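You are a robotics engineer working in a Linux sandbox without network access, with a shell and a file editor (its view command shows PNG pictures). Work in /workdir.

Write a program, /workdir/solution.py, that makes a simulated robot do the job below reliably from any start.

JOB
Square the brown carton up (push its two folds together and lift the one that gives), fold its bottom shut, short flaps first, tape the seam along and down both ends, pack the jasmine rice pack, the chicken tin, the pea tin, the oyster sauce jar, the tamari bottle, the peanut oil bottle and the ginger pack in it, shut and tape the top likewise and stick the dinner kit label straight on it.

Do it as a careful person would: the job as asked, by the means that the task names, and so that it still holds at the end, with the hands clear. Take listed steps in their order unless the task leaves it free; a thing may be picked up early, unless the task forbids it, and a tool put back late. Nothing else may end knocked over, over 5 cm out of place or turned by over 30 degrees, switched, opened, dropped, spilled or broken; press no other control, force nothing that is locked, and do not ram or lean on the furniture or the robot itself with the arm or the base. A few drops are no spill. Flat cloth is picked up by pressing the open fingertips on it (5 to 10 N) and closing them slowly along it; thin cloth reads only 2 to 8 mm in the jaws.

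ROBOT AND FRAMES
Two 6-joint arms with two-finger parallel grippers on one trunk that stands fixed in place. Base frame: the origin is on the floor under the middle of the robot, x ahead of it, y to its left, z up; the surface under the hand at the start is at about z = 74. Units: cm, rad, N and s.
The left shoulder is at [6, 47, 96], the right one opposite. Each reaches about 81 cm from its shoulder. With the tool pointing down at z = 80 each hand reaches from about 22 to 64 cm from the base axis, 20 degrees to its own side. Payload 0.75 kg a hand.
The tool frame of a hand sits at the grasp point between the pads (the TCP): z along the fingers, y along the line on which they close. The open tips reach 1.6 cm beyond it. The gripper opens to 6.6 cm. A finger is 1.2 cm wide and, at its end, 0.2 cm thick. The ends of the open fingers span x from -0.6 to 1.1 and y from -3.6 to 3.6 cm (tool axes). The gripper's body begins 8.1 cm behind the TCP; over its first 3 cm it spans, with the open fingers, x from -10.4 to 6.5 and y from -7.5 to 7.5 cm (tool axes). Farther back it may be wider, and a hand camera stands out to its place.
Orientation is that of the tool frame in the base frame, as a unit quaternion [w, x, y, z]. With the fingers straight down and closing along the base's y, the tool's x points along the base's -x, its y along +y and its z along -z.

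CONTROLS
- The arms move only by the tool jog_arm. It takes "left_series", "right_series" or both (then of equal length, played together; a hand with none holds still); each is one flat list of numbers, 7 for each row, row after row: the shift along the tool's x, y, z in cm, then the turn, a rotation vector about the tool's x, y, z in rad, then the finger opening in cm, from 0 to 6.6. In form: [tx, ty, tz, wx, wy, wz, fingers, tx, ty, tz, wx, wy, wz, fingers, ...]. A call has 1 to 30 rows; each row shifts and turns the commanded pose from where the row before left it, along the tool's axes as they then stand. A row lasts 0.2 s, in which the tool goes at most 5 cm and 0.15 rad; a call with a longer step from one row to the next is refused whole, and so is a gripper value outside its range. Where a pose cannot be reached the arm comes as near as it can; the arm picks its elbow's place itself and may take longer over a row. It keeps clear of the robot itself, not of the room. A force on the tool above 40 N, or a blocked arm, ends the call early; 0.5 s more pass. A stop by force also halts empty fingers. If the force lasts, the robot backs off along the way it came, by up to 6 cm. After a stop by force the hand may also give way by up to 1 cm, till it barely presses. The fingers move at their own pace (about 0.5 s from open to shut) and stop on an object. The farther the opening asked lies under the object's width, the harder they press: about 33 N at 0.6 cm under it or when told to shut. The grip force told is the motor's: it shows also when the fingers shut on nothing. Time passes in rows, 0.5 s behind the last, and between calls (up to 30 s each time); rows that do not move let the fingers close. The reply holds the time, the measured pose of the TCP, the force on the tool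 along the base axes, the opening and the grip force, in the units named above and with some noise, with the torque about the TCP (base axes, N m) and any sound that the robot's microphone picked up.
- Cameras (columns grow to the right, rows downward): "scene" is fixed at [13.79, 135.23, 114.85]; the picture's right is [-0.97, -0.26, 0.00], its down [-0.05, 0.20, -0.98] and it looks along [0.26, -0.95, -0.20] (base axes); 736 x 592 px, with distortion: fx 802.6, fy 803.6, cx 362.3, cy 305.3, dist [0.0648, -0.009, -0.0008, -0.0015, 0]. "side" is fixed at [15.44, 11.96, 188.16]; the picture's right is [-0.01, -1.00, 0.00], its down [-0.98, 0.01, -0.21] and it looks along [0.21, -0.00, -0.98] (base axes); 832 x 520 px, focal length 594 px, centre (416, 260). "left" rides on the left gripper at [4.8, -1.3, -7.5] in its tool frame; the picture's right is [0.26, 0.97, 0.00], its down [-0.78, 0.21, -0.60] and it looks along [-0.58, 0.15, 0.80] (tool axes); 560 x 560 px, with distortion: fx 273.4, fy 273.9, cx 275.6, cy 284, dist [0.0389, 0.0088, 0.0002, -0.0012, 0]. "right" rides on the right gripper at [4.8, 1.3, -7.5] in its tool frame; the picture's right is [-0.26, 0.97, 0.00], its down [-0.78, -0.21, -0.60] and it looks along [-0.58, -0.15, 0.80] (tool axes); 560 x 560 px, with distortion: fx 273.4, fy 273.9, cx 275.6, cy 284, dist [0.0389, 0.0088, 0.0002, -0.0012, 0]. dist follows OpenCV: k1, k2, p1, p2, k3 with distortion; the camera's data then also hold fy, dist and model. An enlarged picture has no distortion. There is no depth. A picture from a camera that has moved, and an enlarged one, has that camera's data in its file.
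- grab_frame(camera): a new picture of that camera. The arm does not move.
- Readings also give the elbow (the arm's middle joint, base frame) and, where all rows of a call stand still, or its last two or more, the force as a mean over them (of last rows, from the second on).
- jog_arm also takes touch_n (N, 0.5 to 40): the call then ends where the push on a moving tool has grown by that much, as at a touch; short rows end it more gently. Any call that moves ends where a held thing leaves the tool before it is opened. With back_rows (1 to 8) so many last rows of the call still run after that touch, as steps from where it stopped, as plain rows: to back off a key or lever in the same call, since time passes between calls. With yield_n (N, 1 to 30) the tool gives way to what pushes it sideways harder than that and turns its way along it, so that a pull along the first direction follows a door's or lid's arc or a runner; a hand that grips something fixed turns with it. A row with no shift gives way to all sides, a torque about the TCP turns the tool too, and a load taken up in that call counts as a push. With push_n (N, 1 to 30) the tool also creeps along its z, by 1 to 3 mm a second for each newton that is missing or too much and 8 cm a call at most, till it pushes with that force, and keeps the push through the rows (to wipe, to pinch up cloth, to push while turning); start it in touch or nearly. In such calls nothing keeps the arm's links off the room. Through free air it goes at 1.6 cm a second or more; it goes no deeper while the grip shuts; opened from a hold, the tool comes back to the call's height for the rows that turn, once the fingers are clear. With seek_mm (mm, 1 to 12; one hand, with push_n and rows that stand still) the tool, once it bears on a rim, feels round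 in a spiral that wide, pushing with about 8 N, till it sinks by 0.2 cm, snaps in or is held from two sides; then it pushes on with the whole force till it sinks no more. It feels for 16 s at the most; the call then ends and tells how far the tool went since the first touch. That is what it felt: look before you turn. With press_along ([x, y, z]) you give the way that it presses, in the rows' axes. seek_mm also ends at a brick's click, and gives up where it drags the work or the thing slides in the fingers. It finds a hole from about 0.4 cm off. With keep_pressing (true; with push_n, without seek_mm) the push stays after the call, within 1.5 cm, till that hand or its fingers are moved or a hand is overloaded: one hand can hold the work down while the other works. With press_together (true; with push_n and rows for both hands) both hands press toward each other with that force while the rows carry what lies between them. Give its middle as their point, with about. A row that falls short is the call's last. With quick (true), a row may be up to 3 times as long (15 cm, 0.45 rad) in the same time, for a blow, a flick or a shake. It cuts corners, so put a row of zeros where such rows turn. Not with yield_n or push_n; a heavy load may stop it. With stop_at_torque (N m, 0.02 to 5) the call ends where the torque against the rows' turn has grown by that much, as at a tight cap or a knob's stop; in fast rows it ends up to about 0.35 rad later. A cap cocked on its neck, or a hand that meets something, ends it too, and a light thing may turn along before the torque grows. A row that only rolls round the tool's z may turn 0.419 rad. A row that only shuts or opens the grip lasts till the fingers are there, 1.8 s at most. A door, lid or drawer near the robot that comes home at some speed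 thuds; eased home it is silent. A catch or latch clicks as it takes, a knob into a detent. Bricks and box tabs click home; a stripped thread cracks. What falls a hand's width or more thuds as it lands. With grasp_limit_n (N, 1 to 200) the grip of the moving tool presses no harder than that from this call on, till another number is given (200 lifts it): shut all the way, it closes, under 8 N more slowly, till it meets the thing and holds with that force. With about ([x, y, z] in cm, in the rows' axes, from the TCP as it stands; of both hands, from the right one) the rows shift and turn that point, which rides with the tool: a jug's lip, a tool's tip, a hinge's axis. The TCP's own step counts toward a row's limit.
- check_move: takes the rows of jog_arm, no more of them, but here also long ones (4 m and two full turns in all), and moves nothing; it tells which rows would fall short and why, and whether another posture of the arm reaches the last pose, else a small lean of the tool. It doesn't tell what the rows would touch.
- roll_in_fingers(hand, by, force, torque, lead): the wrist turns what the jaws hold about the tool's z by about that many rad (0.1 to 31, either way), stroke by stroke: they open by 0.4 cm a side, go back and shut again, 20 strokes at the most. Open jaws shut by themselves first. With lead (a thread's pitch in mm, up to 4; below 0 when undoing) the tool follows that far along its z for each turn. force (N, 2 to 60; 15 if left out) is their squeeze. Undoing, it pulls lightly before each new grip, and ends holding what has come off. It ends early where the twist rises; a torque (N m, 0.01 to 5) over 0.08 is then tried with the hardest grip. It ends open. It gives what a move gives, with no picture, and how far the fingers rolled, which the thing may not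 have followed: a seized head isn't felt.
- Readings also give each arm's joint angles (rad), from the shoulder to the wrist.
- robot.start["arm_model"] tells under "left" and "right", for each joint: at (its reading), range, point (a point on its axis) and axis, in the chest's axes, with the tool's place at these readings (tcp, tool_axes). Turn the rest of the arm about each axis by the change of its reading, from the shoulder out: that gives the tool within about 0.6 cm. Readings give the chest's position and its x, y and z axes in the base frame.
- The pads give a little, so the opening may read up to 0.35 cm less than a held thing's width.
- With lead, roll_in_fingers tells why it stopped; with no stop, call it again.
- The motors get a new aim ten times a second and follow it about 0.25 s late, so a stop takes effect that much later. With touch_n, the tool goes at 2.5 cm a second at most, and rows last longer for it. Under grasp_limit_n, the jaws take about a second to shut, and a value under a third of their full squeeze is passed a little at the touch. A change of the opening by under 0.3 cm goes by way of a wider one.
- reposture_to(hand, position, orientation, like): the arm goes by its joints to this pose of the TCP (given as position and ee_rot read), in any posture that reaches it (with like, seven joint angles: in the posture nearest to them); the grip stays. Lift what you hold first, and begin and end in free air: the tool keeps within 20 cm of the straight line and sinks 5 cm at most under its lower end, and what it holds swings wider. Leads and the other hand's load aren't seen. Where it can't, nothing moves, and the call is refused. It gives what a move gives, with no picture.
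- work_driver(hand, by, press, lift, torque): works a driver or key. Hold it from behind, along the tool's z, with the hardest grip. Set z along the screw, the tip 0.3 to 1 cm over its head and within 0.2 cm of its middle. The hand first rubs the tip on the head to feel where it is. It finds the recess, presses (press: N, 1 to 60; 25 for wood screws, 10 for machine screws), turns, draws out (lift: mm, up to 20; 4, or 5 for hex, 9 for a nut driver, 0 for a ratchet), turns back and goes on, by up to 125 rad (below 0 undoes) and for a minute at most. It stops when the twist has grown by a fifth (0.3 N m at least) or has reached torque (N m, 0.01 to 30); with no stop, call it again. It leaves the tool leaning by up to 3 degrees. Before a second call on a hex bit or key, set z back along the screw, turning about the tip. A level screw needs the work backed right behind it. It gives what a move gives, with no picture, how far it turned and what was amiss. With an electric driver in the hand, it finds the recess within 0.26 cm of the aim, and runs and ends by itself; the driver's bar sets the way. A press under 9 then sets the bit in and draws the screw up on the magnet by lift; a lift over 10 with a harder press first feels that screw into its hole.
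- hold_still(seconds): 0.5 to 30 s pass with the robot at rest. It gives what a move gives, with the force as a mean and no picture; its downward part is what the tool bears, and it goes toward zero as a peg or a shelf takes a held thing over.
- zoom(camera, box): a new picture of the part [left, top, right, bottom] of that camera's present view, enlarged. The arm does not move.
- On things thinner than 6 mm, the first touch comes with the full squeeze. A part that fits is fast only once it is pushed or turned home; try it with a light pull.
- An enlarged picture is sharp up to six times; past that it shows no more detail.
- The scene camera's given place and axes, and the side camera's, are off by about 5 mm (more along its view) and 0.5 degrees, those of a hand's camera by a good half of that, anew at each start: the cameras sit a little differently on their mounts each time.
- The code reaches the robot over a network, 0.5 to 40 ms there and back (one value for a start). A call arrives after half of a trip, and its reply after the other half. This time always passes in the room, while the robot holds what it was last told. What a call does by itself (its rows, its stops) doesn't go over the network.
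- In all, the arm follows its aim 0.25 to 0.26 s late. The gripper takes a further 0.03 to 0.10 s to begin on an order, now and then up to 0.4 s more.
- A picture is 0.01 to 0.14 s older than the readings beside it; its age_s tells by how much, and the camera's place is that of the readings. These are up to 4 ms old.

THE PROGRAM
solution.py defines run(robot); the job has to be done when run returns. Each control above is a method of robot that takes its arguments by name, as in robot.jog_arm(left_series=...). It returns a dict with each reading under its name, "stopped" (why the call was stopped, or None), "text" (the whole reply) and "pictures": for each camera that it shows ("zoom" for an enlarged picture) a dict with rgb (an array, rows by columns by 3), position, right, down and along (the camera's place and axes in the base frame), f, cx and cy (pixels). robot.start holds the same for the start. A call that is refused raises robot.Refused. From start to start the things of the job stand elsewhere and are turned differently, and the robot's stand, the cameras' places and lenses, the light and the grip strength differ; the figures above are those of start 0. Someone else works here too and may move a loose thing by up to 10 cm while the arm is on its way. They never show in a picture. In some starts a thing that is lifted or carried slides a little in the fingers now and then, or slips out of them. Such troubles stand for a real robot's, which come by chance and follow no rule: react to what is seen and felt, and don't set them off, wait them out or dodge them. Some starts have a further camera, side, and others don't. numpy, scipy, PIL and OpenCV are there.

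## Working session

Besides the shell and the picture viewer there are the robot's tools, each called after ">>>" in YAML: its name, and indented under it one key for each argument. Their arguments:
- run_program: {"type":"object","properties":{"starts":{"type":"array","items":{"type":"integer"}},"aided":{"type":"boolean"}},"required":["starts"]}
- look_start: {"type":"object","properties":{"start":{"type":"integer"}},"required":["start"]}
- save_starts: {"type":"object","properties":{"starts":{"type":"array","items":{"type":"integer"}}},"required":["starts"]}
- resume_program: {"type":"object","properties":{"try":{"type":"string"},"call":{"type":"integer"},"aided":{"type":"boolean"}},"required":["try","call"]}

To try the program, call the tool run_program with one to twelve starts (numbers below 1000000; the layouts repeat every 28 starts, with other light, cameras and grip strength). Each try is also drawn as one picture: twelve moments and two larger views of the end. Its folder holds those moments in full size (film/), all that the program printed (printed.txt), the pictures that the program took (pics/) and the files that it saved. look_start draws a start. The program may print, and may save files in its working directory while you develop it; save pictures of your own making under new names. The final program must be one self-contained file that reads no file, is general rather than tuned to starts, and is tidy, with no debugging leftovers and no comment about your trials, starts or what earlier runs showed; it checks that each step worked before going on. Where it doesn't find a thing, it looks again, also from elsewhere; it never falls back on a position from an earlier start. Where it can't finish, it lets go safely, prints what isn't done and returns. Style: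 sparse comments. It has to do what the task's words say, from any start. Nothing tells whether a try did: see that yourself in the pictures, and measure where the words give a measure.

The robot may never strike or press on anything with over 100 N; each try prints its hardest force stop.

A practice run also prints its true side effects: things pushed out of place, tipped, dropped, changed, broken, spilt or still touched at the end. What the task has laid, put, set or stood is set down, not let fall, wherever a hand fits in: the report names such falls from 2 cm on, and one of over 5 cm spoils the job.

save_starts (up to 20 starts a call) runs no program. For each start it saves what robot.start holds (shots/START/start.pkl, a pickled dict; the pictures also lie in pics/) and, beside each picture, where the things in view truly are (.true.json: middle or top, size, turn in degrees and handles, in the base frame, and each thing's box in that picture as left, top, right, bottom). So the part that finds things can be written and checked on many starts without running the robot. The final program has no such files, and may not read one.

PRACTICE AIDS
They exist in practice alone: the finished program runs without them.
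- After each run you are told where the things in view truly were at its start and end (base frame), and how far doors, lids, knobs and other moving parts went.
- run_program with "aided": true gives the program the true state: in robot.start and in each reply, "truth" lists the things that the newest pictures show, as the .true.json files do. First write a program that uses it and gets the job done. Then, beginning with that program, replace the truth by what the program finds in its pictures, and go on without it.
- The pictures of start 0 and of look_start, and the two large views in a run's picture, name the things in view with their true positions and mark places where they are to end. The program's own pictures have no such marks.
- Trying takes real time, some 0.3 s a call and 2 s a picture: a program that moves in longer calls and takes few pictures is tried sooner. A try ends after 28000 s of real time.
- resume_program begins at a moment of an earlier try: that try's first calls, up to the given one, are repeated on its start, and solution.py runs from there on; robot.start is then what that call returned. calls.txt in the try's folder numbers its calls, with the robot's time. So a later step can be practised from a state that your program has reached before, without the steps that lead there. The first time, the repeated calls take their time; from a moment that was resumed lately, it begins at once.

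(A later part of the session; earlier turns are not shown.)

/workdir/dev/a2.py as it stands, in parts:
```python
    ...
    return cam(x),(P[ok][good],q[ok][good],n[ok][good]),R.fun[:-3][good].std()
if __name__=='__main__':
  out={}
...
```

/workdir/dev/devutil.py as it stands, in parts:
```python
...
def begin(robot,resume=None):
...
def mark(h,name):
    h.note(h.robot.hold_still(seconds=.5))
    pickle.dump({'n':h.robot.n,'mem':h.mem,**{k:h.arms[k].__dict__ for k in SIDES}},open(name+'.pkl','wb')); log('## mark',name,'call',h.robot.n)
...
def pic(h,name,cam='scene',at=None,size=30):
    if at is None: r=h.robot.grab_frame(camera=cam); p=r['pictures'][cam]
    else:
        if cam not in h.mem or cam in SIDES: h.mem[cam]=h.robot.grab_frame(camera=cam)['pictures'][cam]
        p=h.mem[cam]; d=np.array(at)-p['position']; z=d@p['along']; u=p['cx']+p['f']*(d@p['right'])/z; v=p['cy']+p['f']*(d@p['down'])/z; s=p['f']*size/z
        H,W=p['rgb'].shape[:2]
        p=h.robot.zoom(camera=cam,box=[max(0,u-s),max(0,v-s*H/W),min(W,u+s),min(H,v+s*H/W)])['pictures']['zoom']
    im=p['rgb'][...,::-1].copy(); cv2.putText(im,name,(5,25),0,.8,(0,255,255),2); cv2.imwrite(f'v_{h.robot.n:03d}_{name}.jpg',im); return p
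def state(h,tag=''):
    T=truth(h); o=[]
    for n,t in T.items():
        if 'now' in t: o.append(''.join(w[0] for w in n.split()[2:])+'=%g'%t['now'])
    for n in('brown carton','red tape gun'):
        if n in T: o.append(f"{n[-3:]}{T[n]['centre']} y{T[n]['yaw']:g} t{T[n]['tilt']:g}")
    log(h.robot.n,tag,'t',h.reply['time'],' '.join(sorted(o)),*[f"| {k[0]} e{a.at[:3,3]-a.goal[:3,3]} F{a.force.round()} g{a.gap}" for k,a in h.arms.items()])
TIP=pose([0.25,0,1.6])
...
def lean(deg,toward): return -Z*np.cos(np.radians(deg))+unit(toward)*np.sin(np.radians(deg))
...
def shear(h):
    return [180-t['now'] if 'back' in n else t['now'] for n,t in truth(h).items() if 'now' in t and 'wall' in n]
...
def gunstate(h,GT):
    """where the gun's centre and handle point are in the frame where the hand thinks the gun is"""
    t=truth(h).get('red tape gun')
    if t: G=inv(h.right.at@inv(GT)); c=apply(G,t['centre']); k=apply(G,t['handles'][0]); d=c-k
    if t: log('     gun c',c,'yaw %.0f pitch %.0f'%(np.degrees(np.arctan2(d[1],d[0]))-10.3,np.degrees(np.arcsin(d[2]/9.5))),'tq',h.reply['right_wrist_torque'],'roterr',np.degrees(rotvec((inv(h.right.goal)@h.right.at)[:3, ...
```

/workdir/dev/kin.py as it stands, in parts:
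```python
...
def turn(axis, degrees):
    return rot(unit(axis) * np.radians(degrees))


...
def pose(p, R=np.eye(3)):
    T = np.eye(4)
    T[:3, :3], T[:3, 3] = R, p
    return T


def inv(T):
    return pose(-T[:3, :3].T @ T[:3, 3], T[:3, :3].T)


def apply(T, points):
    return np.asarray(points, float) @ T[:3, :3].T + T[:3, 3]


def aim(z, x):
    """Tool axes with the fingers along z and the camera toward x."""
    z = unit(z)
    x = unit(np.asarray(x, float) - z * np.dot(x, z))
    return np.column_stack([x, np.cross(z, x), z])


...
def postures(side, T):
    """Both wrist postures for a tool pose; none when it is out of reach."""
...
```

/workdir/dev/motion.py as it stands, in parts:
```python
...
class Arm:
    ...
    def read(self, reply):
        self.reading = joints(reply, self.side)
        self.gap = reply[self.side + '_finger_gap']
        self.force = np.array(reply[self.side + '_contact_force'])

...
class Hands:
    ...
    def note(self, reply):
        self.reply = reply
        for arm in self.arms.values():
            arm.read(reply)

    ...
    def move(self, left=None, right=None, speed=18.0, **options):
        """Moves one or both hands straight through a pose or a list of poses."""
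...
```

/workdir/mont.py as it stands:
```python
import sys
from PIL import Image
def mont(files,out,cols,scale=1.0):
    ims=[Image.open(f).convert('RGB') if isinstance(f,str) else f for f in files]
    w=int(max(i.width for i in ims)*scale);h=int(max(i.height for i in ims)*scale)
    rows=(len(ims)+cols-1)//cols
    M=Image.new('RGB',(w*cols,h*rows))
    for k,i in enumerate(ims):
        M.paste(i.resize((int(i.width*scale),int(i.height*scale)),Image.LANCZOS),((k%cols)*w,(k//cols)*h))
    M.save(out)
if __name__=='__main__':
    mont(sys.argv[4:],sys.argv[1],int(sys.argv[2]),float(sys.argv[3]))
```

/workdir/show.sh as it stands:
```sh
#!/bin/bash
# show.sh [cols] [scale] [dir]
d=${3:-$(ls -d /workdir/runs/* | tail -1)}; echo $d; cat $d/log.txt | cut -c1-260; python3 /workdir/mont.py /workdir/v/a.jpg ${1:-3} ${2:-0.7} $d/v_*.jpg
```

```bash
cd /workdir; ./show.sh 4 0.7 | sed 's/ t .*gun\[/ gun[/; s/ton.*| r/r/; s/lbf.*lw=2//'
```

```text
/workdir/runs/020_start26
19  gun[47.8, -14.2, 94.9] y-88 t91  r e[ 0.1  0.  -0.4] F[ 7.  9. -2.] g2.19
     gun c [0.2 0.3 0.3] yaw 0 pitch -1 tq [0.13, 0.16, -0.18] roterr [-0.1 -0.  -0.3]
## mark above call 20
21  gun[47.7, -14.4, 91.6] y-86 t91  r e[-0.1 -0.3  0.4] F[2. 1. 1.] g2.19
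     gun c [0.2 0.2 0.3] yaw 1 pitch -1 tq [0.1, 0.13, -0.15] roterr [0.4 0.6 0.3]
22  gun[47.8, -14.3, 91.5] y-85 t92  r e[-0.  -0.3  0.7] F[-2. -4.  2.] g2.19
     gun c [0.2 0.1 0.3] yaw -0 pitch -1 tq [0.11, 0.16, -0.05] roterr [0.4 0.9 0.2]
23  gun[47.9, -14.3, 91.5] y-84 t92  r e[ 0.1 -0.3  1.3] F[-1.  1.  6.] g2.2
     gun c [0.2 0.1 0.3] yaw 0 pitch -1 tq [-0.19, 0.31, -0.21] roterr [ 0.5  1.3 -0. ]
26  gun[47.8, -12.2, 91.5] y-86 t91  r e[ 0.  -0.1  1.2] F[ -7. -13.   2.] g2.17
     gun c [0.2 0.2 0.3] yaw 0 pitch -0 tq [-0.1, 0.0, 0.11] roterr [ 0.1  1.  -0.7]
27  gun[47.7, -9.3, 91.5] y-85 t92  r e[-0.1 -0.2  1.1] F[ -8. -14.   2.] g2.17
     gun c [0.1 0.2 0.4] yaw 0 pitch 0 tq [-0.19, -0.02, 0.15] roterr [ 0.1  1.3 -0.6]
28  gun[47.9, -5.3, 91.5] y-87 t91  r e[ 0.1 -0.1  1. ] F[ -8. -18.   1.] g2.17
     gun c [0.  0.3 0.3] yaw 0 pitch 0 tq [-0.21, 0.01, 0.13] roterr [ 0.1  0.6 -0.5]
## mark pulled call 33
34  gun[47.3, -4.1, 92.0] y-91 t90  r e[-0.3  0.1 -0.5] F[-11. -21.  -7.] g2.17
     gun c [0.  0.3 0.3] yaw 1 pitch -0 tq [0.33, -0.13, 0.12] roterr [ 0.2 -0.7 -0. ]
36  gun[47.4, -8.1, 90.8] y-127 t89  r e[-0.1  0.1 -1.7] F[ 9. 14. -4.] g2.17
     gun c [0.1 0.1 0.4] yaw 1 pitch -0 tq [-0.05, -0.01, -0.11] roterr [-0.8 -1.4 -0.8]
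38  gun[47.4, -11.5, 88.4] y93 t89  r e[-0.  -0.  -1.4] F[ 8. 10. -6.] g2.17
     gun c [ 0.3 -0.1  0.5] yaw 1 pitch 0 tq [-0.1, 0.09, -0.13] roterr [-1.1 -1.1 -0.6]
40  gun[47.3, -12.9, 85.6] y91 t89  r e[-0.1  0.  -1.5] F[ 8.  8. -8.] g2.17
     gun c [ 0.3 -0.3  0.4] yaw 0 pitch 0 tq [-0.12, -0.12, -0.11] roterr [-1.5 -1.  -0.3]
42  gun[47.4, -13.7, 83.8] y90 t90  r e[-0.1 -0.1  0.3] F[-1. -1. 15.] g2.17
     gun c [ 0.4 -0.3  0.5] yaw 1 pitch -0 tq [-0.15, 0.12, -0.01] roterr [-2.2  0.1 -0.4]
```

View /workdir/v/a.jpg

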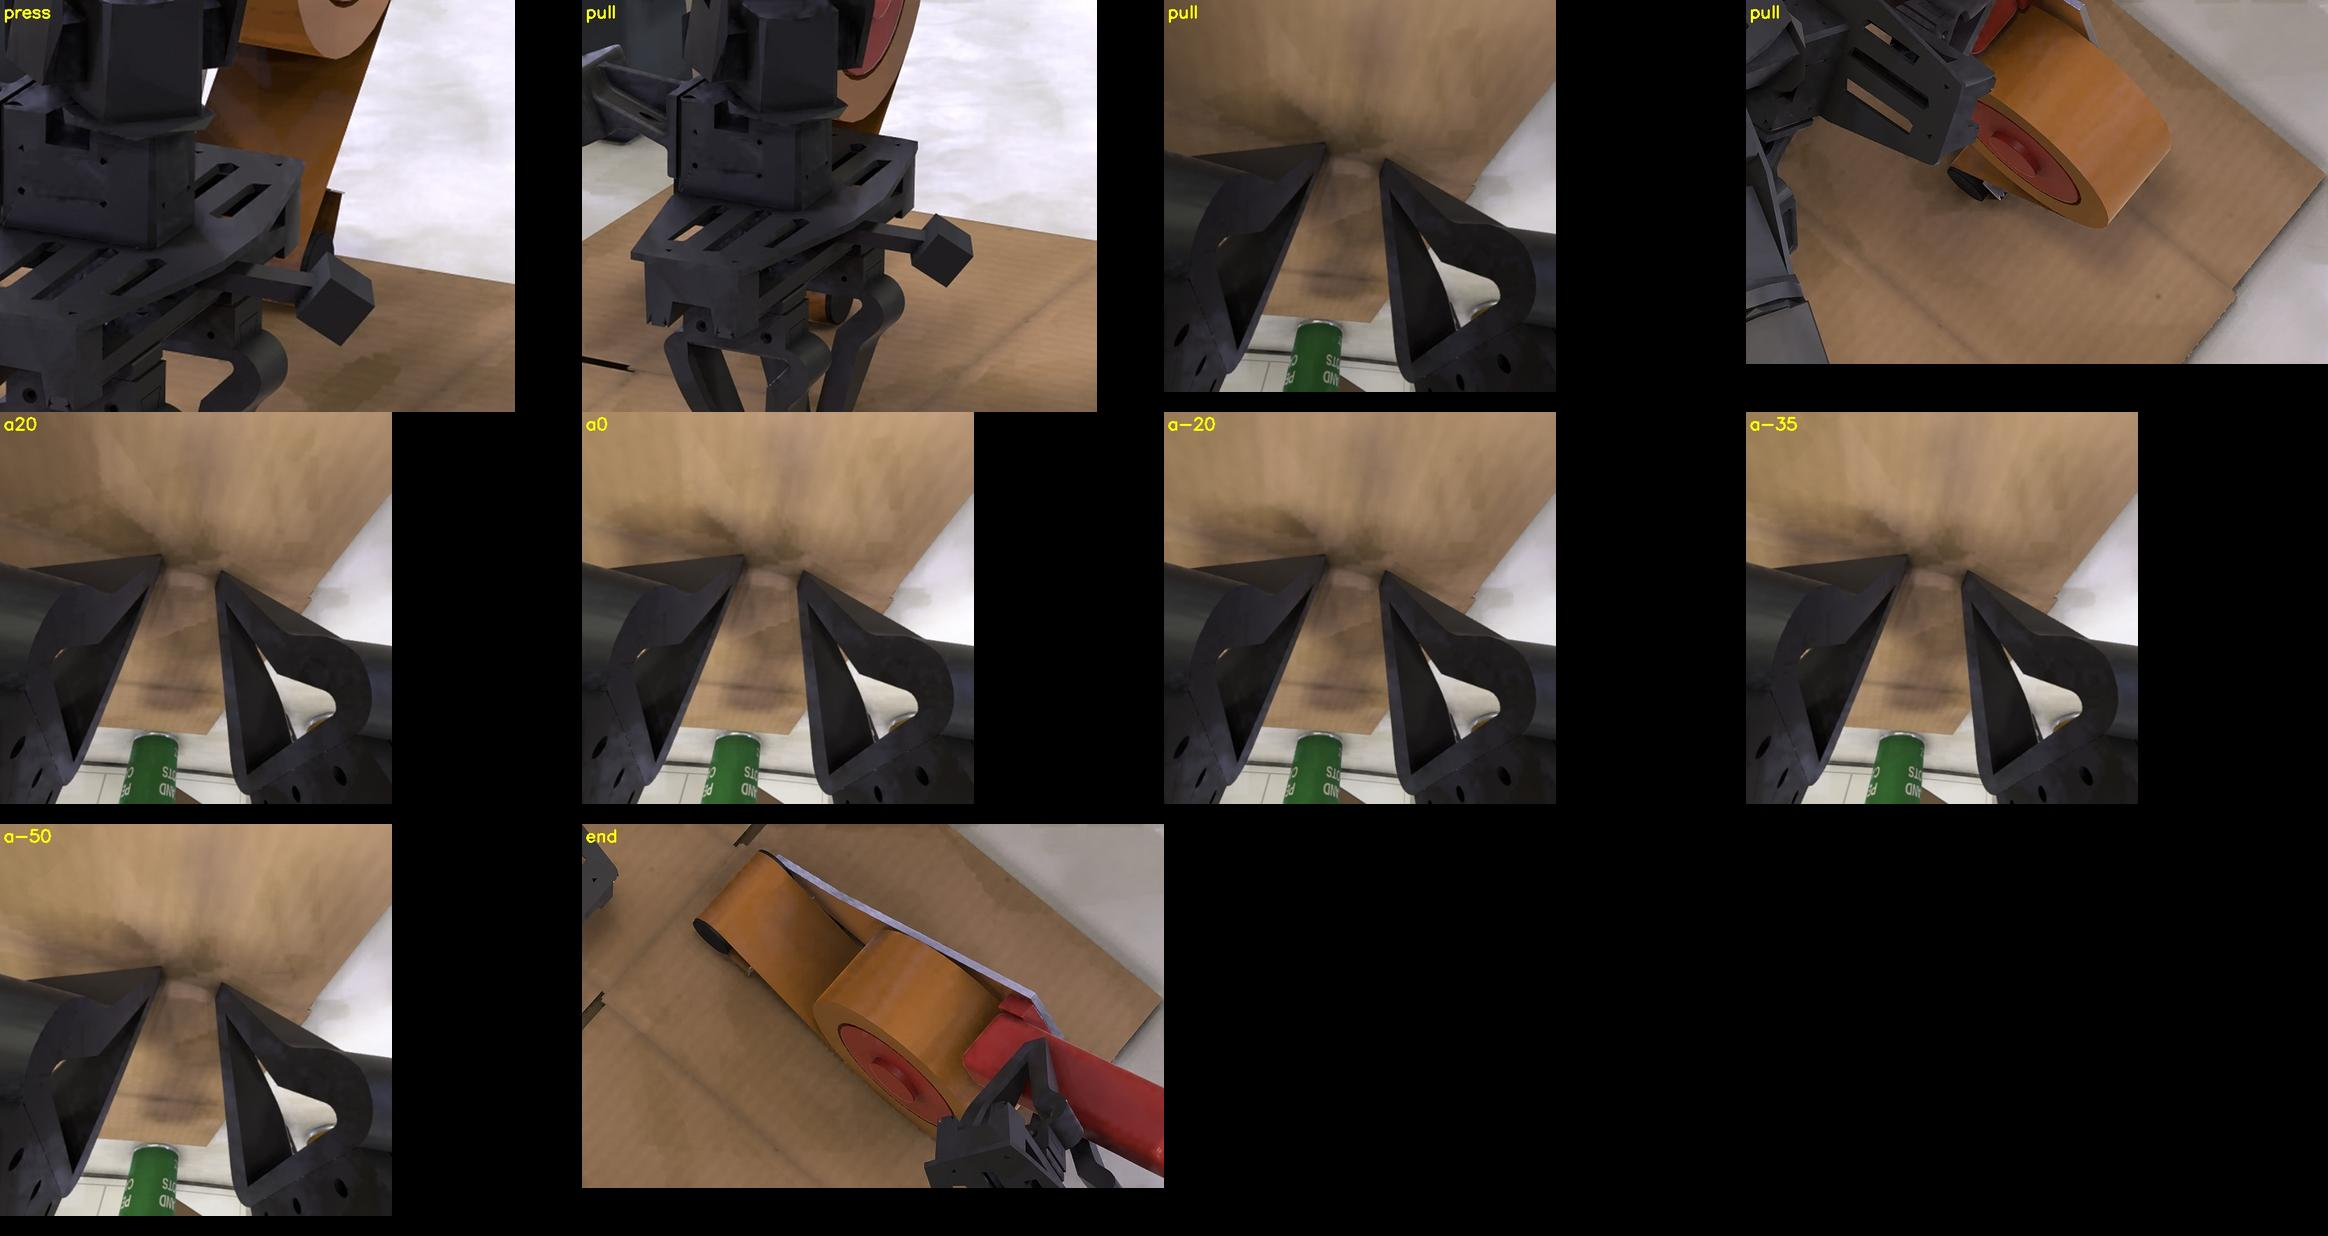

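```bash
cd /workdir; cat > solution.py <<'E'
import sys; sys.path.insert(0,'/workdir/dev')
from devutil import *
def run(robot):
    h=begin(robot,'020_start26/above')
    GT=inv(pose([-1.2,.4,-3.65],turn(Y,43.5)))@pose([-5,-1.7,0.5],aim(-Z,-X))
    def P(x,y,z,a):
        R=np.column_stack([-Z,-Y,-X])@turn(Z,a); return pose([x,y,75.2+1.25+z],R)@pose([-14.1,5,0])@GT
    for x,a,z,y0,y1 in((55,10,-2.5,-15,-6),(50,-28,-1.5,-15,-6),(45,0,-1.5,-6,-15),(40,50,-1,-17,-13)):
        h.move(right=[P(x,y0,4,a)]); h.move(right=P(x,y0,z,a),speed=4); state(h,a); h.note(h.robot.hold_still(seconds=1))
        h.move(right=P(x,y1,z,a),speed=3); state(h); gunstate(h,GT)
        h.move(right=P(x,y1,5,a),speed=5); state(h); pic(h,f'a{a}','side',[48,-10,76],14)
E
```

```text
(no output)
```

>>> resume_program:
  try: "020_start26"
  call: 20
  aided: true

```text
start 26: the program ran to its end; ended at 40 s after 9 calls; force stops 0; side effects: kit carton left is still touched; kit carton left bottom is still touched; kit gun is still touched; kit gun does not stay where it was left; picture: runs/021_start26/film.png
truly, at the start (base frame, cm): brown carton middle [44.7, 8.0, 74.2], turned -90.0 degrees; jasmine rice pack middle [31.3, 38.6, 78.4], turned 162.0 degrees; brown carton inside top [39.7, 8.0, 82.3], turned -90.0 degrees; chicken tin middle [53.1, 30.5, 77.0], turned 168.0 degrees; pea tin middle [63.1, 13.4, 77.7], turned 106.0 degrees; oyster sauce jar middle [35.6, 47.8, 77.3], turned -118.0 degrees; tamari bottle middle [61.1, 44.0, 78.5], turned 158.0 degrees; peanut oil bottle middle [52.9, 22.9, 78.0], turned 94.0 degrees; ginger pack middle [38.9, 40.2, 77.0], turned 29.0 degrees; dinner kit label middle [66.7, -31.0, 81.5], turned -90.0 degrees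; brown carton back bottom flap middle [35.1, -8.0, 75.1], turned to 0.0 degrees (shut 90.0, open 0.0); brown carton front bottom flap middle [35.1, 8.0, 74.2], turned to 0.0 degrees (shut 90.0, open 0.0); brown carton left bottom flap middle [35.5, 11.0, 74.8], turned to 0.0 degrees (shut 90.0, open 0.0); brown carton back wall middle [44.7, -8.0, 75.1], turned to 178.0 degrees (shut 90.0, open 0.0); brown carton left wall middle [44.7, 11.0, 74.8], turned to 2.0 degrees (shut 90.0, open 0.0); brown carton back top flap middle [54.3, -8.0, 75.1], turned to 0.0 degrees (shut 90.0, open 0.0)
truly, at the end (base frame, cm): brown carton middle [45.0, 7.6, 74.2], turned -90.0 degrees; jasmine rice pack middle [31.3, 38.6, 78.4], turned 162.0 degrees; brown carton inside top [40.1, 7.6, 82.3], turned -90.0 degrees; chicken tin middle [53.1, 30.5, 77.0], turned 168.0 degrees; pea tin middle [63.1, 13.4, 77.7], turned 106.0 degrees; oyster sauce jar middle [35.6, 47.8, 77.3], turned -118.0 degrees; tamari bottle middle [61.1, 44.0, 78.5], turned 158.0 degrees; peanut oil bottle middle [52.9, 22.9, 78.0], turned 94.0 degrees; ginger pack middle [38.9, 40.2, 77.0], turned 29.0 degrees; dinner kit label middle [66.7, -31.0, 81.5], turned -90.0 degrees; brown carton left bottom flap middle [35.8, 10.6, 74.8], turned to 0.2 degrees (shut 90.0, open 0.0); brown carton left wall middle [45.0, 10.6, 74.8], turned to 2.0 degrees (shut 90.0, open 0.0); brown carton front bottom flap middle [35.4, 7.6, 74.2], turned to 0.1 degrees (shut 90.0, open 0.0); red tape gun middle [49.0, -26.2, 89.1], turned 102.0 degrees; brown carton left top flap middle [54.3, 10.6, 74.8], turned to 0.0 degrees (shut 90.0, open 0.0); brown carton front top flap middle [54.7, 7.6, 74.2], turned to 0.1 degrees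 (shut 90.0, open 0.0)
truly, parts that move: brown carton back bottom flap turns from 90 (shut) to 0 (open) degrees: 0 at the start, 0 to 0 on the way, 0 at the end; brown carton front bottom flap turns from 90 (shut) to 0 (open) degrees: 0 at the start, 0 to 0.1 on the way, 0.1 at the end; brown carton left bottom flap turns from 90 (shut) to 0 (open) degrees: 0 at the start, 0 to 0.2 on the way, 0.2 at the end; brown carton back wall turns from 90 (shut) to 0 (open) degrees: 178 at the start, 178 to 178 on the way, 178 at the end; brown carton left wall turns from 90 (shut) to 0 (open) degrees: 2 at the start, 2 to 2 on the way, 2 at the end; brown carton back top flap turns from 90 (shut) to 0 (open) degrees: 0 at the start, 0 to 0 on the way, 0 at the end; brown carton left top flap turns from 90 (shut) to 0 (open) degrees: 0 at the start, 0 to 0 on the way, 0 at the end; brown carton front top flap turns from 90 (shut) to 0 (open) degrees: -0 at the start, -0 to 0.1 on the way, 0.1 at the end
```

```bash
cd /workdir; ./show.sh 2 0.8 | sed 's/ t .*gun\[/ gun[/; s/ton.*| r/r/; s/lbf.*lw=2//'
```

```text
/workdir/runs/021_start26
22 10 gun[55.6, -17.5, 91.2] y-87 t90  r e[ 0.6 -0.   2.6] F[ 3.  3. 17.] g2.19
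24  gun[55.2, -8.7, 91.2] y-93 t90  r e[ 0.4 -0.2  2.6] F[ -8. -13.  10.] g2.18
     gun c [0.1 0.1 0.4] yaw 1 pitch 3 tq [-0.2, -0.15, 0.13] roterr [0.1 2.8 0.2]
25  gun[54.1, -8.3, 96.2] y-108 t87  r e[-0.5  0.3  0.1] F[-12. -14.  -9.] g2.18
   -- call 29 {'right hand out of reach, approached as far as the arm can': "row 2 (row 2: the arm can't take that pose from this posture; short by 0.4 cm and 0.017 rad)"}
```

View /workdir/v/a.jpg

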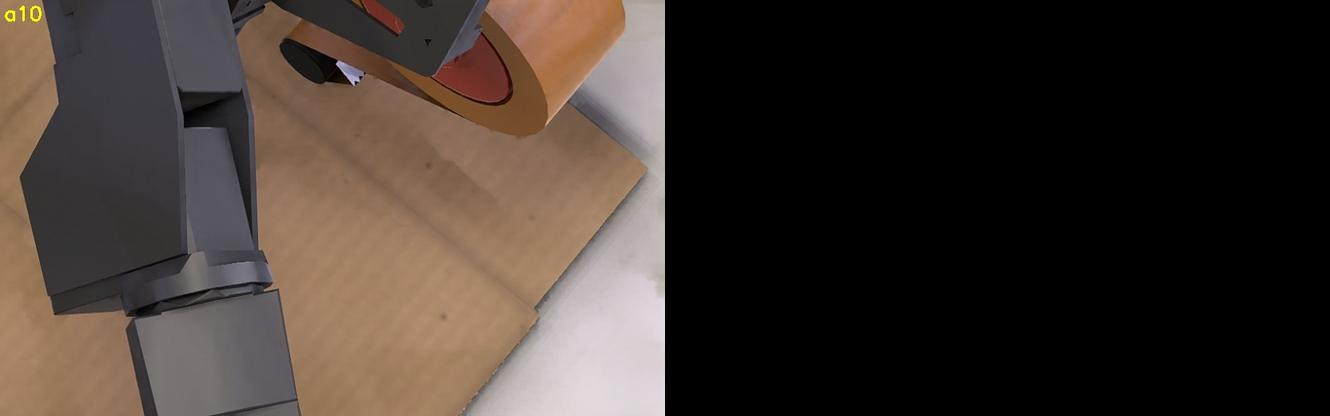

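```bash
cd /workdir; sed -i 's/((55,10,-2.5,-15,-6),(50,-28,-1.5,-15,-6),(45,0,-1.5,-6,-15),(40,50,-1,-17,-13))/((49,0,-1.5,-4,-12),(49,-30,-1.5,-4,3),(47,50,-1,-17,-13),(48,20,-2.7,-30,-23))/' solution.py; cd dev; python3 -c "
from kin import *
GT=inv(pose([-1.2,.4,-3.65],turn(Y,43.5)))@pose([-5,-1.7,0.5],aim(-Z,-X))
for x,y,a in((50,-15,-28),(50,-15,-20),(49,-4,-30),(47,-13,50)):
    R=np.column_stack([-Z,-Y,-X])@turn(Z,a); print(np.round(postures('right',pose([x,y,80.4],R)@pose([-14.1,5,0])@GT),2))"
```

```text
[[ 0.44  0.05  2.12 -0.34  0.05 -2.16]
 [ 0.44  0.05  2.12  2.8  -0.05  0.98]]
[[ 0.55  0.07  2.01 -0.72  0.27 -1.82]
 [ 0.55  0.07  2.01  2.42 -0.27  1.32]]
[[ 0.7   0.19  1.95 -1.21  0.22 -1.11]
 [ 0.7   0.19  1.95  1.93 -0.22  2.03]]
[]
```

>>> resume_program:
  try: "020_start26"
  call: 20
  aided: true

```text
start 26: the program crashed; ended at 52 s after 16 calls; force stops 0; side effects: kit carton left is still touched; kit carton left bottom is still touched; kit gun is still touched; picture: runs/022_start26/film.png
truly, at the start (base frame, cm): brown carton middle [44.7, 8.0, 74.2], turned -90.0 degrees; jasmine rice pack middle [31.3, 38.6, 78.4], turned 162.0 degrees; brown carton inside top [39.7, 8.0, 82.3], turned -90.0 degrees; chicken tin middle [53.1, 30.5, 77.0], turned 168.0 degrees; pea tin middle [63.1, 13.4, 77.7], turned 106.0 degrees; oyster sauce jar middle [35.6, 47.8, 77.3], turned -118.0 degrees; tamari bottle middle [61.1, 44.0, 78.5], turned 158.0 degrees; peanut oil bottle middle [52.9, 22.9, 78.0], turned 94.0 degrees; ginger pack middle [38.9, 40.2, 77.0], turned 29.0 degrees; dinner kit label middle [66.7, -31.0, 81.5], turned -90.0 degrees; brown carton back bottom flap middle [35.1, -8.0, 75.1], turned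 to 0.0 degrees (shut 90.0, open 0.0); brown carton front bottom flap middle [35.1, 8.0, 74.2], turned to 0.0 degrees (shut 90.0, open 0.0); brown carton left bottom flap middle [35.5, 11.0, 74.8], turned to 0.0 degrees (shut 90.0, open 0.0); brown carton back wall middle [44.7, -8.0, 75.1], turned to 178.0 degrees (shut 90.0, open 0.0); brown carton left wall middle [44.7, 11.0, 74.8], turned to 2.0 degrees (shut 90.0, open 0.0); brown carton back top flap middle [54.3, -8.0, 75.1], turned to 0.0 degrees (shut 90.0, open 0.0)
truly, at the end (base frame, cm): brown carton middle [45.0, 7.6, 74.2], turned -90.0 degrees; jasmine rice pack middle [31.3, 38.6, 78.4], turned 162.0 degrees; brown carton inside top [40.1, 7.6, 82.3], turned -90.0 degrees; chicken tin middle [53.1, 30.5, 77.0], turned 168.0 degrees; pea tin middle [63.1, 13.4, 77.7], turned 106.0 degrees; oyster sauce jar middle [35.6, 47.8, 77.3], turned -118.0 degrees; tamari bottle middle [61.1, 44.0, 78.5], turned 158.0 degrees; peanut oil bottle middle [52.9, 22.9, 78.0], turned 94.0 degrees; ginger pack middle [38.9, 40.2, 77.0], turned 29.0 degrees; dinner kit label middle [66.7, -31.0, 81.5], turned -90.0 degrees; brown carton left bottom flap middle [35.8, 10.6, 74.8], turned to 0.0 degrees (shut 90.0, open 0.0); brown carton left wall middle [45.0, 10.6, 74.8], turned to 2.0 degrees (shut 90.0, open 0.0); brown carton front bottom flap middle [35.4, 7.6, 74.2], turned to 0.1 degrees (shut 90.0, open 0.0); red tape gun middle [46.9, -9.6, 89.0], turned -89.0 degrees; brown carton left top flap middle [54.3, 10.6, 74.8], turned to 0.0 degrees (shut 90.0, open 0.0); brown carton front top flap middle [54.7, 7.6, 74.2], turned to 0.0 degrees (shut 90.0, open 0.0)
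truly, parts that move: brown carton back bottom flap turns from 90 (shut) to 0 (open) degrees: 0 at the start, 0 to 0 on the way, 0 at the end; brown carton front bottom flap turns from 90 (shut) to 0 (open) degrees: 0 at the start, 0 to 0.1 on the way, 0.1 at the end; brown carton left bottom flap turns from 90 (shut) to 0 (open) degrees: 0 at the start, 0 to 0 on the way, 0 at the end; brown carton back wall turns from 90 (shut) to 0 (open) degrees: 178 at the start, 178 to 178 on the way, 178 at the end; brown carton left wall turns from 90 (shut) to 0 (open) degrees: 2 at the start, 2 to 2 on the way, 2 at the end; brown carton back top flap turns from 90 (shut) to 0 (open) degrees: 0 at the start, 0 to 0 on the way, 0 at the end; brown carton left top flap turns from 90 (shut) to 0 (open) degrees: 0 at the start, 0 to 0 on the way, 0 at the end; brown carton front top flap turns from 90 (shut) to 0 (open) degrees: -0 at the start, -0 to -0 on the way, 0 at the end
Traceback (most recent call last):
  File "solution.py", line 10, in run
    h.move(right=P(x,y1,z,a),speed=3); state(h); gunstate(h,GT)
    ~~~~~~^^^^^^^^^^^^^^^^^^^^^^^^^^^
  File "/workdir/dev/motion.py", line 110, in move
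    q = self.arms[side].solve(blend(way[k], way[k + 1], s - k), q)
  File "/workdir/dev/motion.py", line 53, in solve
    raise Trouble(f'the {self.side} hand cannot reach {T[:3, 3].round()}')
motion.Trouble: the right hand cannot reach [47. -3. 90.]
```

```bash
cd /workdir; ./show.sh 2 0.8 | sed 's/ t .*gun\[/ gun[/; s/ton.*| r/r/; s/lbf.*lw=2//'
```

```text
/workdir/runs/022_start26
22 0 gun[49.4, -8.6, 90.5] y62 t91  r e[0.4 0.  1.7] F[ 1.  3. 11.] g2.19
24  gun[48.9, -15.4, 89.7] y90 t90  r e[0.  0.5 1.1] F[ 6. 10.  4.] g2.31
     gun c [ 0.4 -0.9  0.2] yaw -6 pitch 1 tq [0.67, -0.01, -0.16] roterr [1.4 1.  2.2]
25  gun[48.8, -16.6, 93.9] y112 t90  r e[-0.1  0.1 -1.3] F[  0.  -0. -11.] g2.22
29 -30 gun[49.2, -14.4, 85.1] y89 t90  r e[ 0.3 -0.1  0.4] F[ 3. -0.  6.] g2.24
31  gun[48.9, -7.1, 84.9] y89 t90  r e[-0.   0.1  0. ] F[-7. -8.  2.] g2.24
     gun c [ 0.4 -1.   0.1] yaw -5 pitch -0 tq [0.5, 0.06, 0.17] roterr [-0.   0.2  1.4]
32  gun[48.6, -7.8, 89.5] y91 t90  r e[-0.2  0.1 -1.6] F[  0.  -0. -10.] g2.18
35 50 gun[46.9, -9.6, 89.1] y-89 t90  r e[-0.1  0.3  0.5] F[1. 6. 6.] g2.15
```

View /workdir/v/a.jpg

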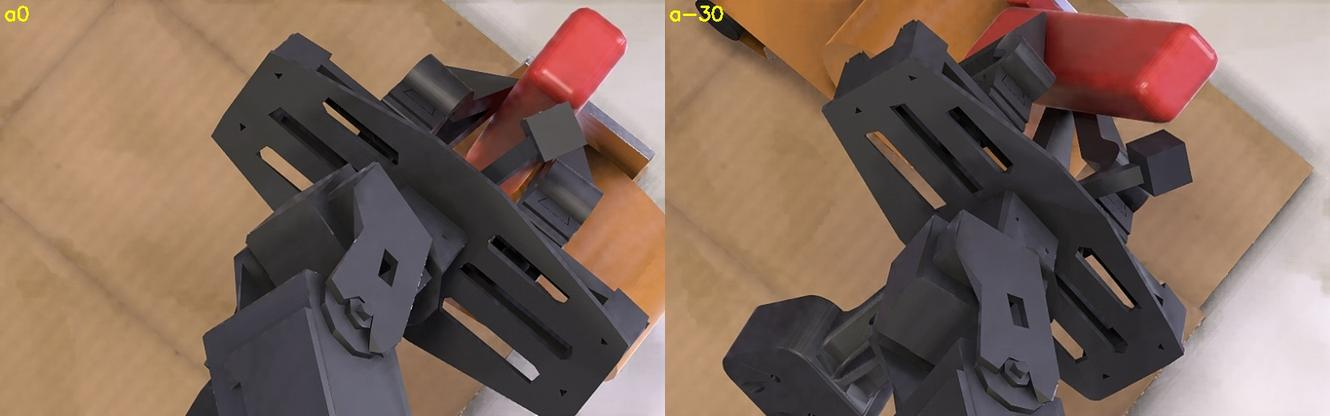

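```bash
cd /workdir/dev
cat > layouts.py <<'E'
from kin import *
import json,glob,cv2,pickle
def load(s):
    T={}
    for f in sorted(glob.glob(f'/workdir/shots/{s}/**/*.true.json',recursive=True)):
        j=json.load(open(f)); j=j if isinstance(j,list) else j.get('things',j)
        for t in j: T[t['name']]=t
    return T
ITEMS=['jasmine rice pack','chicken tin','pea tin','oyster sauce jar','tamari bottle','peanut oil bottle','ginger pack']
if __name__=='__main__':
    tiles=[]
    for s in range(28):
        T=load(s); k=2.4; im=np.full((170,290,3),255,np.uint8); px=lambda p:np.int32(np.stack([145-k*np.array(p)[...,1],170-k*(np.array(p)[...,0]-14)],-1))
        for x in range(20,90,10): cv2.line(im,px([x,60]),px([x,-60]),(225,225,225))
        for y in range(-50,60,10): cv2.line(im,px([14,y]),px([90,y]),(225,225,225) if y else (150,150,150))
        def rect(t,x0,x1,y0,y1,c,dy=0): cv2.polylines(im,[px(apply(pose(t['centre'],turn(Z,t['yaw']+dy)),[[x0,y0,0],[x1,y0,0],[x1,y1,0],[x0,y1,0]]))],True,c)
        rect(T['brown carton'],-13.5,13.5,-27,11,(0,90,160),90)
        if 'red tape gun' in T:
            g=T['red tape gun']; rect(g,-15.3,-2,-2.7,-.7,(0,0,255)); rect(g,-1,9.4,-4,6.3,(0,120,255)); rect(g,12.8,15.3,-6.2,-3.7,(0,0,0))
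        rect(T['dinner kit label'],-3.8,3.8,-5.7,5.7,(200,0,200))
        for n in ITEMS:
            if n in T: cv2.circle(im,px(T[n]['centre']),int(k*T[n]['size'][0]/2),(0,140,0))
        st=pickle.load(open(f'/workdir/shots/{s}/start.pkl','rb'))
        cv2.putText(im,str(s)+(' S' if 'side' in st['pictures'] else ''),(3,14),0,.5,(0,0,0)); im[:,-1]=0; im[-1]=0; tiles.append(im)
    cv2.imwrite('../v/a.png',np.vstack([np.hstack(tiles[i:i+7]) for i in range(0,28,7)]))
E
python3 layouts.py
```

```text
(no output)
```

View /workdir/v/a.png

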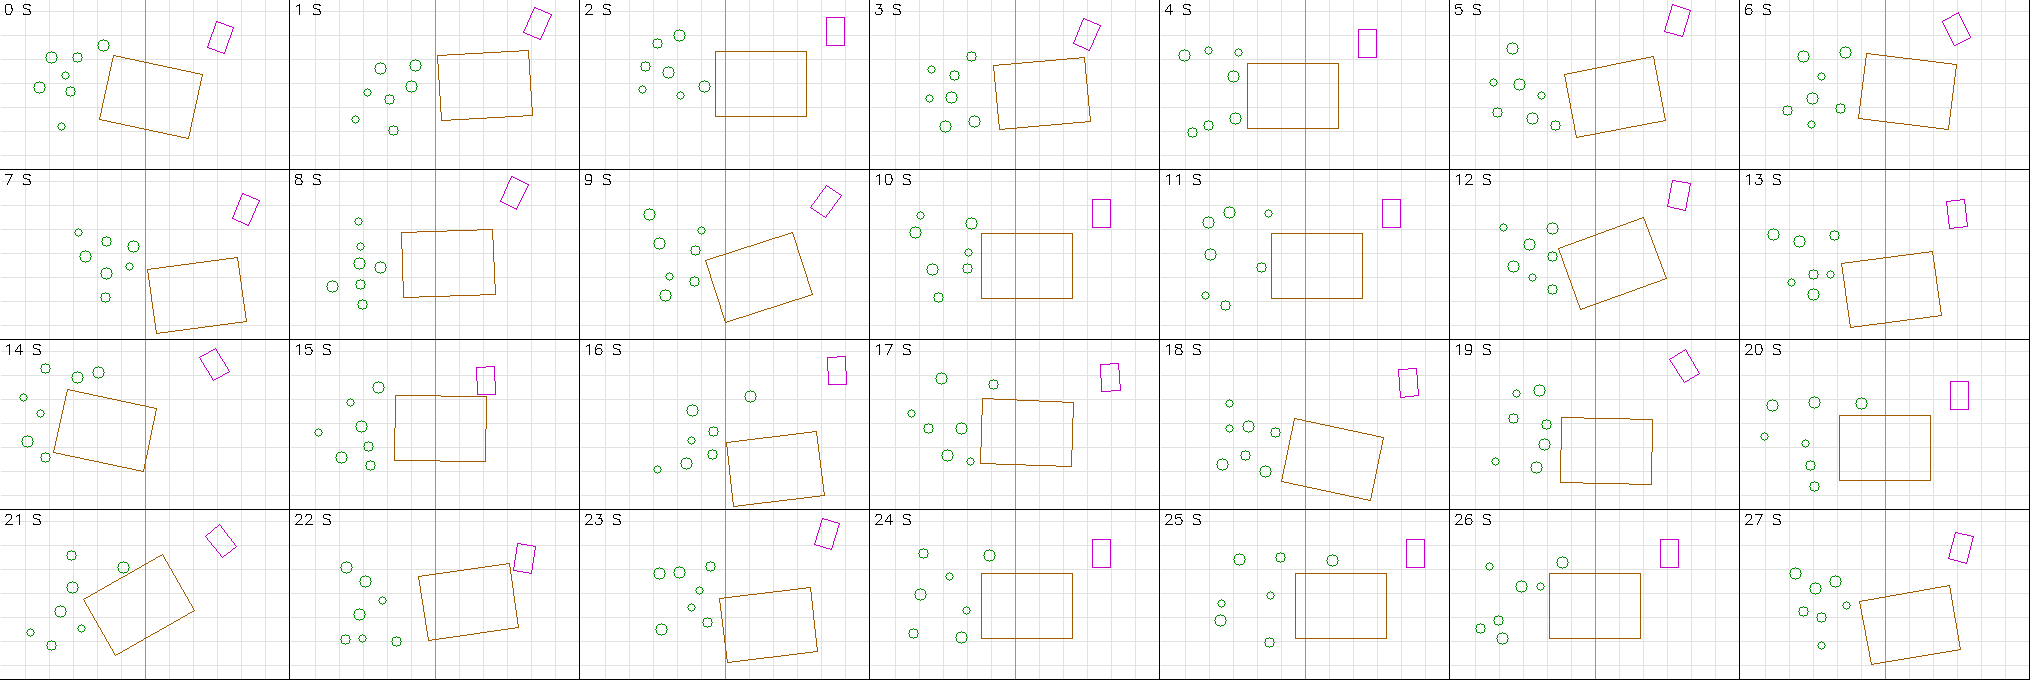

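```bash
cd /workdir; python3 - <<'E'
s=open('dev/devutil.py').read()
s=s.replace('''        if 'now' in t: o.append(''.join(w[0] for w in n.split()[2:])+'=%g'%t['now'])
    for n in('brown carton','red tape gun'):''','''        if 'now' in t and 'wall' not in n and abs(t['now'])>.5: o.append(''.join(w[0] for w in n.split()[2:4])+'=%.0f'%t['now'])
    if shear(h): o.append('S=%.1f'%shear(h)[0])
    for n in('brown carton',):''').replace("'t',h.reply['time'],","").replace(" F{a.force.round()}"," F{a.force.round().astype(int)}")
open('dev/devutil.py','w').write(s)
E
cat > solution.py <<'E'
import sys; sys.path.insert(0,'/workdir/dev')
from devutil import *
def run(robot):
    h=begin(robot,'017_start26/up'); F=pose([44.7,8,74])
    def P(s,y,z,t=20):
        R=aim(lean(t,-s*Y),-s*Y); T=F@pose([0,y,z],R); return T@pose([-.8,0,-1.6])
    def at(a):
        w=np.radians(min(a,90)); f=np.radians(max(a-90,0))
        return P(1,-11+22*np.cos(f)-.3,.63+22*np.sin(f),np.interp(a,[90,120],[35,45])),P(-1,-11-16*np.cos(w)+.3,.19+16*np.sin(w),np.interp(a,[90,120],[20,40]))
    now=90
    for a in (80,70,60,50,90,110,90,80,70,60,90,110,130,110,100,90,80,70,90,130,145,130,110,100,90,80):
        W=[at(b) for b in np.linspace(now,a,int(abs(a-now)/5)+1)[1:]]; now=a
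        h.move([w[0] for w in W],[w[1] for w in W],speed=6); state(h,a)
        if a in(130,145): pic(h,str(a),'scene',F[:3,3]+[0,0,12],25)
    mark(h,'sq')
E
```

```text
(no output)
```

>>> resume_program:
  try: "017_start26"
  call: 20
  aided: true

```text
start 26: the program ran to its end; ended at 65 s after 31 calls; force stops 0; side effects: none; picture: runs/023_start26/film.png
truly, at the start (base frame, cm): brown carton middle [44.7, 8.0, 74.2], turned -90.0 degrees; jasmine rice pack middle [31.3, 38.6, 78.4], turned 162.0 degrees; brown carton inside top [39.7, 8.0, 82.3], turned -90.0 degrees; chicken tin middle [53.1, 30.5, 77.0], turned 168.0 degrees; pea tin middle [63.1, 13.4, 77.7], turned 106.0 degrees; oyster sauce jar middle [35.6, 47.8, 77.3], turned -118.0 degrees; tamari bottle middle [61.1, 44.0, 78.5], turned 158.0 degrees; peanut oil bottle middle [52.9, 22.9, 78.0], turned 94.0 degrees; ginger pack middle [38.9, 40.2, 77.0], turned 29.0 degrees; dinner kit label middle [66.7, -31.0, 81.5], turned -90.0 degrees; brown carton back bottom flap middle [35.1, -8.0, 75.1], turned to 0.0 degrees (shut 90.0, open 0.0); brown carton front bottom flap middle [35.1, 8.0, 74.2], turned to 0.0 degrees (shut 90.0, open 0.0); brown carton left bottom flap middle [35.5, 11.0, 74.8], turned to 0.0 degrees (shut 90.0, open 0.0); brown carton back wall middle [44.7, -8.0, 75.1], turned to 178.0 degrees (shut 90.0, open 0.0); brown carton left wall middle [44.7, 11.0, 74.8], turned to 2.0 degrees (shut 90.0, open 0.0); brown carton back top flap middle [54.3, -8.0, 75.1], turned to 0.0 degrees (shut 90.0, open 0.0)
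truly, at the end (base frame, cm): brown carton middle [45.1, 7.4, 74.2], turned -91.0 degrees; jasmine rice pack middle [31.3, 38.6, 78.4], turned 162.0 degrees; brown carton inside top [40.2, 7.5, 82.3], turned -91.0 degrees; chicken tin middle [53.1, 30.5, 77.0], turned 168.0 degrees; pea tin middle [63.1, 13.4, 77.7], turned 106.0 degrees; oyster sauce jar middle [35.6, 47.8, 77.3], turned -118.0 degrees; tamari bottle middle [61.1, 44.0, 78.5], turned 158.0 degrees; peanut oil bottle middle [52.9, 22.9, 78.0], turned 94.0 degrees; ginger pack middle [38.9, 40.2, 77.0], turned 29.0 degrees; dinner kit label middle [66.7, -31.0, 81.5], turned -90.0 degrees; brown carton back wall middle [44.9, -3.4, 86.3], turned to 132.6 degrees (shut 90.0, open 0.0); brown carton left wall middle [45.3, 13.1, 80.4], turned to 47.4 degrees (shut 90.0, open 0.0); brown carton right wall middle [44.7, -9.2, 80.1], turned to 47.4 degrees (shut 90.0, open 0.0); brown carton back bottom flap middle [35.2, -3.2, 86.3], turned to 0.1 degrees (shut 90.0, open 0.0); brown carton back top flap middle [54.5, -3.7, 86.3], turned to 0.0 degrees (shut 90.0, open 0.0); brown carton left bottom flap middle [36.0, 13.3, 80.4], turned to -0.0 degrees (shut 90.0, open 0.0)
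truly, parts that move: brown carton back bottom flap turns from 90 (shut) to 0 (open) degrees: 0 at the start, 0 to 0.1 on the way, 0.1 at the end; brown carton front bottom flap turns from 90 (shut) to 0 (open) degrees: 0 at the start, 0 to 0 on the way, 0 at the end; brown carton left bottom flap turns from 90 (shut) to 0 (open) degrees: 0 at the start, 0 to 0 on the way, -0 at the end; brown carton back wall turns from 90 (shut) to 0 (open) degrees: 178 at the start, 69.6 to 178 on the way, 132.6 at the end; brown carton left wall turns from 90 (shut) to 0 (open) degrees: 2 at the start, 2 to 110.4 on the way, 47.4 at the end; brown carton back top flap turns from 90 (shut) to 0 (open) degrees: 0 at the start, 0 to 0 on the way, 0 at the end; brown carton right top flap turns from 90 (shut) to 0 (open) degrees: -0 at the start, -0 to -0 on the way, -0 at the end; brown carton left top flap turns from 90 (shut) to 0 (open) degrees: 0 at the start, 0 to 0 on the way, -0 at the end
```

```bash
cd /workdir; ./show.sh 4 0.5
```

```text
/workdir/runs/023_start26
21 80 S=83.9 ton[44.5, 7.7, 74.4] y-90 t1 | l e[-0.1  0.2 -0. ] F[0 1 6] g0.0 | r e[ 0.1  0.1 -0.1] F[12  8  3] g0.02
22 70 S=73.5 ton[44.5, 7.7, 74.4] y-90 t1 | l e[-0.1  0.2 -0. ] F[1 0 6] g0.0 | r e[ 0.  -0.  -0.1] F[8 7 3] g0.02
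23 60 S=63.0 ton[44.5, 7.7, 74.4] y-90 t1 | l e[-0.1  0.2 -0. ] F[1 0 6] g0.0 | r e[ 0.2 -0.1 -0. ] F[9 5 4] g0.02
24 50 S=51.7 ton[44.5, 7.7, 74.3] y-90 t1 | l e[-0.1  0.2 -0. ] F[0 0 7] g0.0 | r e[ 0.3 -0.3 -0. ] F[10  4  2] g0.02
25 90 S=91.9 ton[44.5, 7.6, 74.6] y-90 t1 | l e[-0.1  0.2 -0. ] F[0 1 6] g0.0 | r e[ 0.1 -0.4  0. ] F[-12 -12  -1] g0.02
26 110 S=110.4 ton[44.4, 7.2, 77.6] y-89 t18 | l e[-0.6  0.6 -1. ] F[ 0  1 -7] g0.0 | r e[ 0.1 -0.2 -0.1] F[11  8  1] g0.02
27 90 S=94.6 ton[44.8, 6.3, 74.2] y-92 t0 | l e[-0.1  0.1 -0. ] F[-13   7  12] g0.0 | r e[ 0.  -0.   0.2] F[-12 -11  -1] g0.02
28 80 S=85.7 ton[44.9, 6.3, 74.2] y-92 t0 | l e[-0.   0.1 -0.1] F[-9  7  9] g0.0 | r e[-0.   0.3  0.5] F[9 8 7] g0.02
29 70 S=73.3 ton[45.1, 6.9, 74.2] y-92 t0 | l e[-0.   0.1 -0.1] F[-10   7  13] g0.0 | r e[0.1 0.1 0.6] F[8 6 2] g0.02
30 60 S=59.6 ton[45.1, 7.4, 74.2] y-91 t0 | l e[ 0.1  0.1 -0. ] F[-7  5  8] g0.0 | r e[ 0.2 -0.1  0.4] F[8 3 5] g0.02
31 90 S=47.4 ton[45.1, 7.4, 74.2] y-91 t0 | l e[ 0. -0. -0.] F[-8  6 10] g0.0 | r e[-0.2 -0.1 -0.2] F[-11 -11  -2] g0.02
32 110 S=47.4 ton[45.1, 7.4, 74.2] y-91 t0 | l e[-0.4  0.3 -0.5] F[ 2 -1 -6] g0.0 | r e[ 0.  -0.2 -0.7] F[12 10 -1] g0.02
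33 130 S=47.4 ton[45.1, 7.4, 74.2] y-91 t0 | l e[-0.2  0.2 -0.3] F[-1  1 -6] g0.0 | r e[-0.  -0.2 -0.9] F[11  9 -2] g0.02
35 110 S=47.4 ton[45.1, 7.4, 74.2] y-91 t0 | l e[-0.1  0.3 -0.5] F[ 2 -1  3] g0.0 | r e[-0.1 -0.1 -0.2] F[-11  -8  -1] g0.02
36 100 S=47.4 ton[45.1, 7.4, 74.2] y-91 t0 | l e[-0.2  0.4 -0.4] F[1 0 3] g0.0 | r e[-0.  -0.1 -0.2] F[-11 -10  -1] g0.02
37 90 S=47.4 ton[45.1, 7.4, 74.2] y-91 t0 | l e[-0.1  0.2  0. ] F[-10   8  13] g0.0 | r e[-0. -0. -0.] F[-12 -10  -2] g0.02
38 80 S=47.4 ton[45.1, 7.4, 74.2] y-91 t0 | l e[-0.2  0.1 -0. ] F[-11   8  13] g0.0 | r e[-0.1 -0.1 -0.8] F[12 10  0] g0.02
39 70 S=47.4 ton[45.1, 7.4, 74.2] y-91 t0 | l e[-0.1  0.1  0. ] F[-11   8  14] g0.0 | r e[-0.1 -0.1 -0.8] F[12 10  0] g0.02
40 90 S=47.4 ton[45.1, 7.4, 74.2] y-91 t0 | l e[-0.1  0.1  0. ] F[-10   7  12] g0.0 | r e[-0.1 -0.1  0. ] F[-12 -11  -2] g0.02
41 130 S=47.4 ton[45.1, 7.4, 74.2] y-91 t0 | l e[-0.1 -0.  -0.4] F[-1  1 -5] g0.0 | r e[ 0.  -0.1 -0.8] F[11  9 -2] g0.02
43 145 S=47.4 ton[45.1, 7.4, 74.2] y-91 t0 | l e[-0.3  0.1 -0.3] F[-2  1 -5] g0.0 | r e[-0.  -0.2 -0.9] F[10  8 -2] g0.02
45 130 S=47.4 ton[45.1, 7.4, 74.2] y-91 t0 | l e[-0.1  0.  -0.1] F[2 0 3] g0.0 | r e[-0.  -0.2 -0.8] F[10  7 -1] g0.02
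47 110 S=47.4 ton[45.1, 7.4, 74.2] y-91 t0 | l e[-0.3  0.3 -0.2] F[ 3 -1  2] g0.0 | r e[ 0.  -0.1 -0.1] F[-10  -9  -1] g0.02
48 100 S=47.4 ton[45.1, 7.4, 74.2] y-91 t0 | l e[-0.4  0.4 -0.5] F[-2  1  3] g0.0 | r e[ 0.   0.1 -0.1] F[-10 -10  -2] g0.02
49 90 S=47.4 ton[45.1, 7.4, 74.2] y-91 t0 | l e[-0.1  0.1 -0. ] F[-10   6   8] g0.0 | r e[-0.  -0.1 -0.2] F[-12 -11  -1] g0.02
50 80 S=47.4 ton[45.1, 7.4, 74.2] y-91 t0 | l e[-0.1  0.1 -0.1] F[-10   6  10] g0.0 | r e[ 0.1 -0.1 -0.9] F[13 11 -1] g0.02
## mark sq call 51
```

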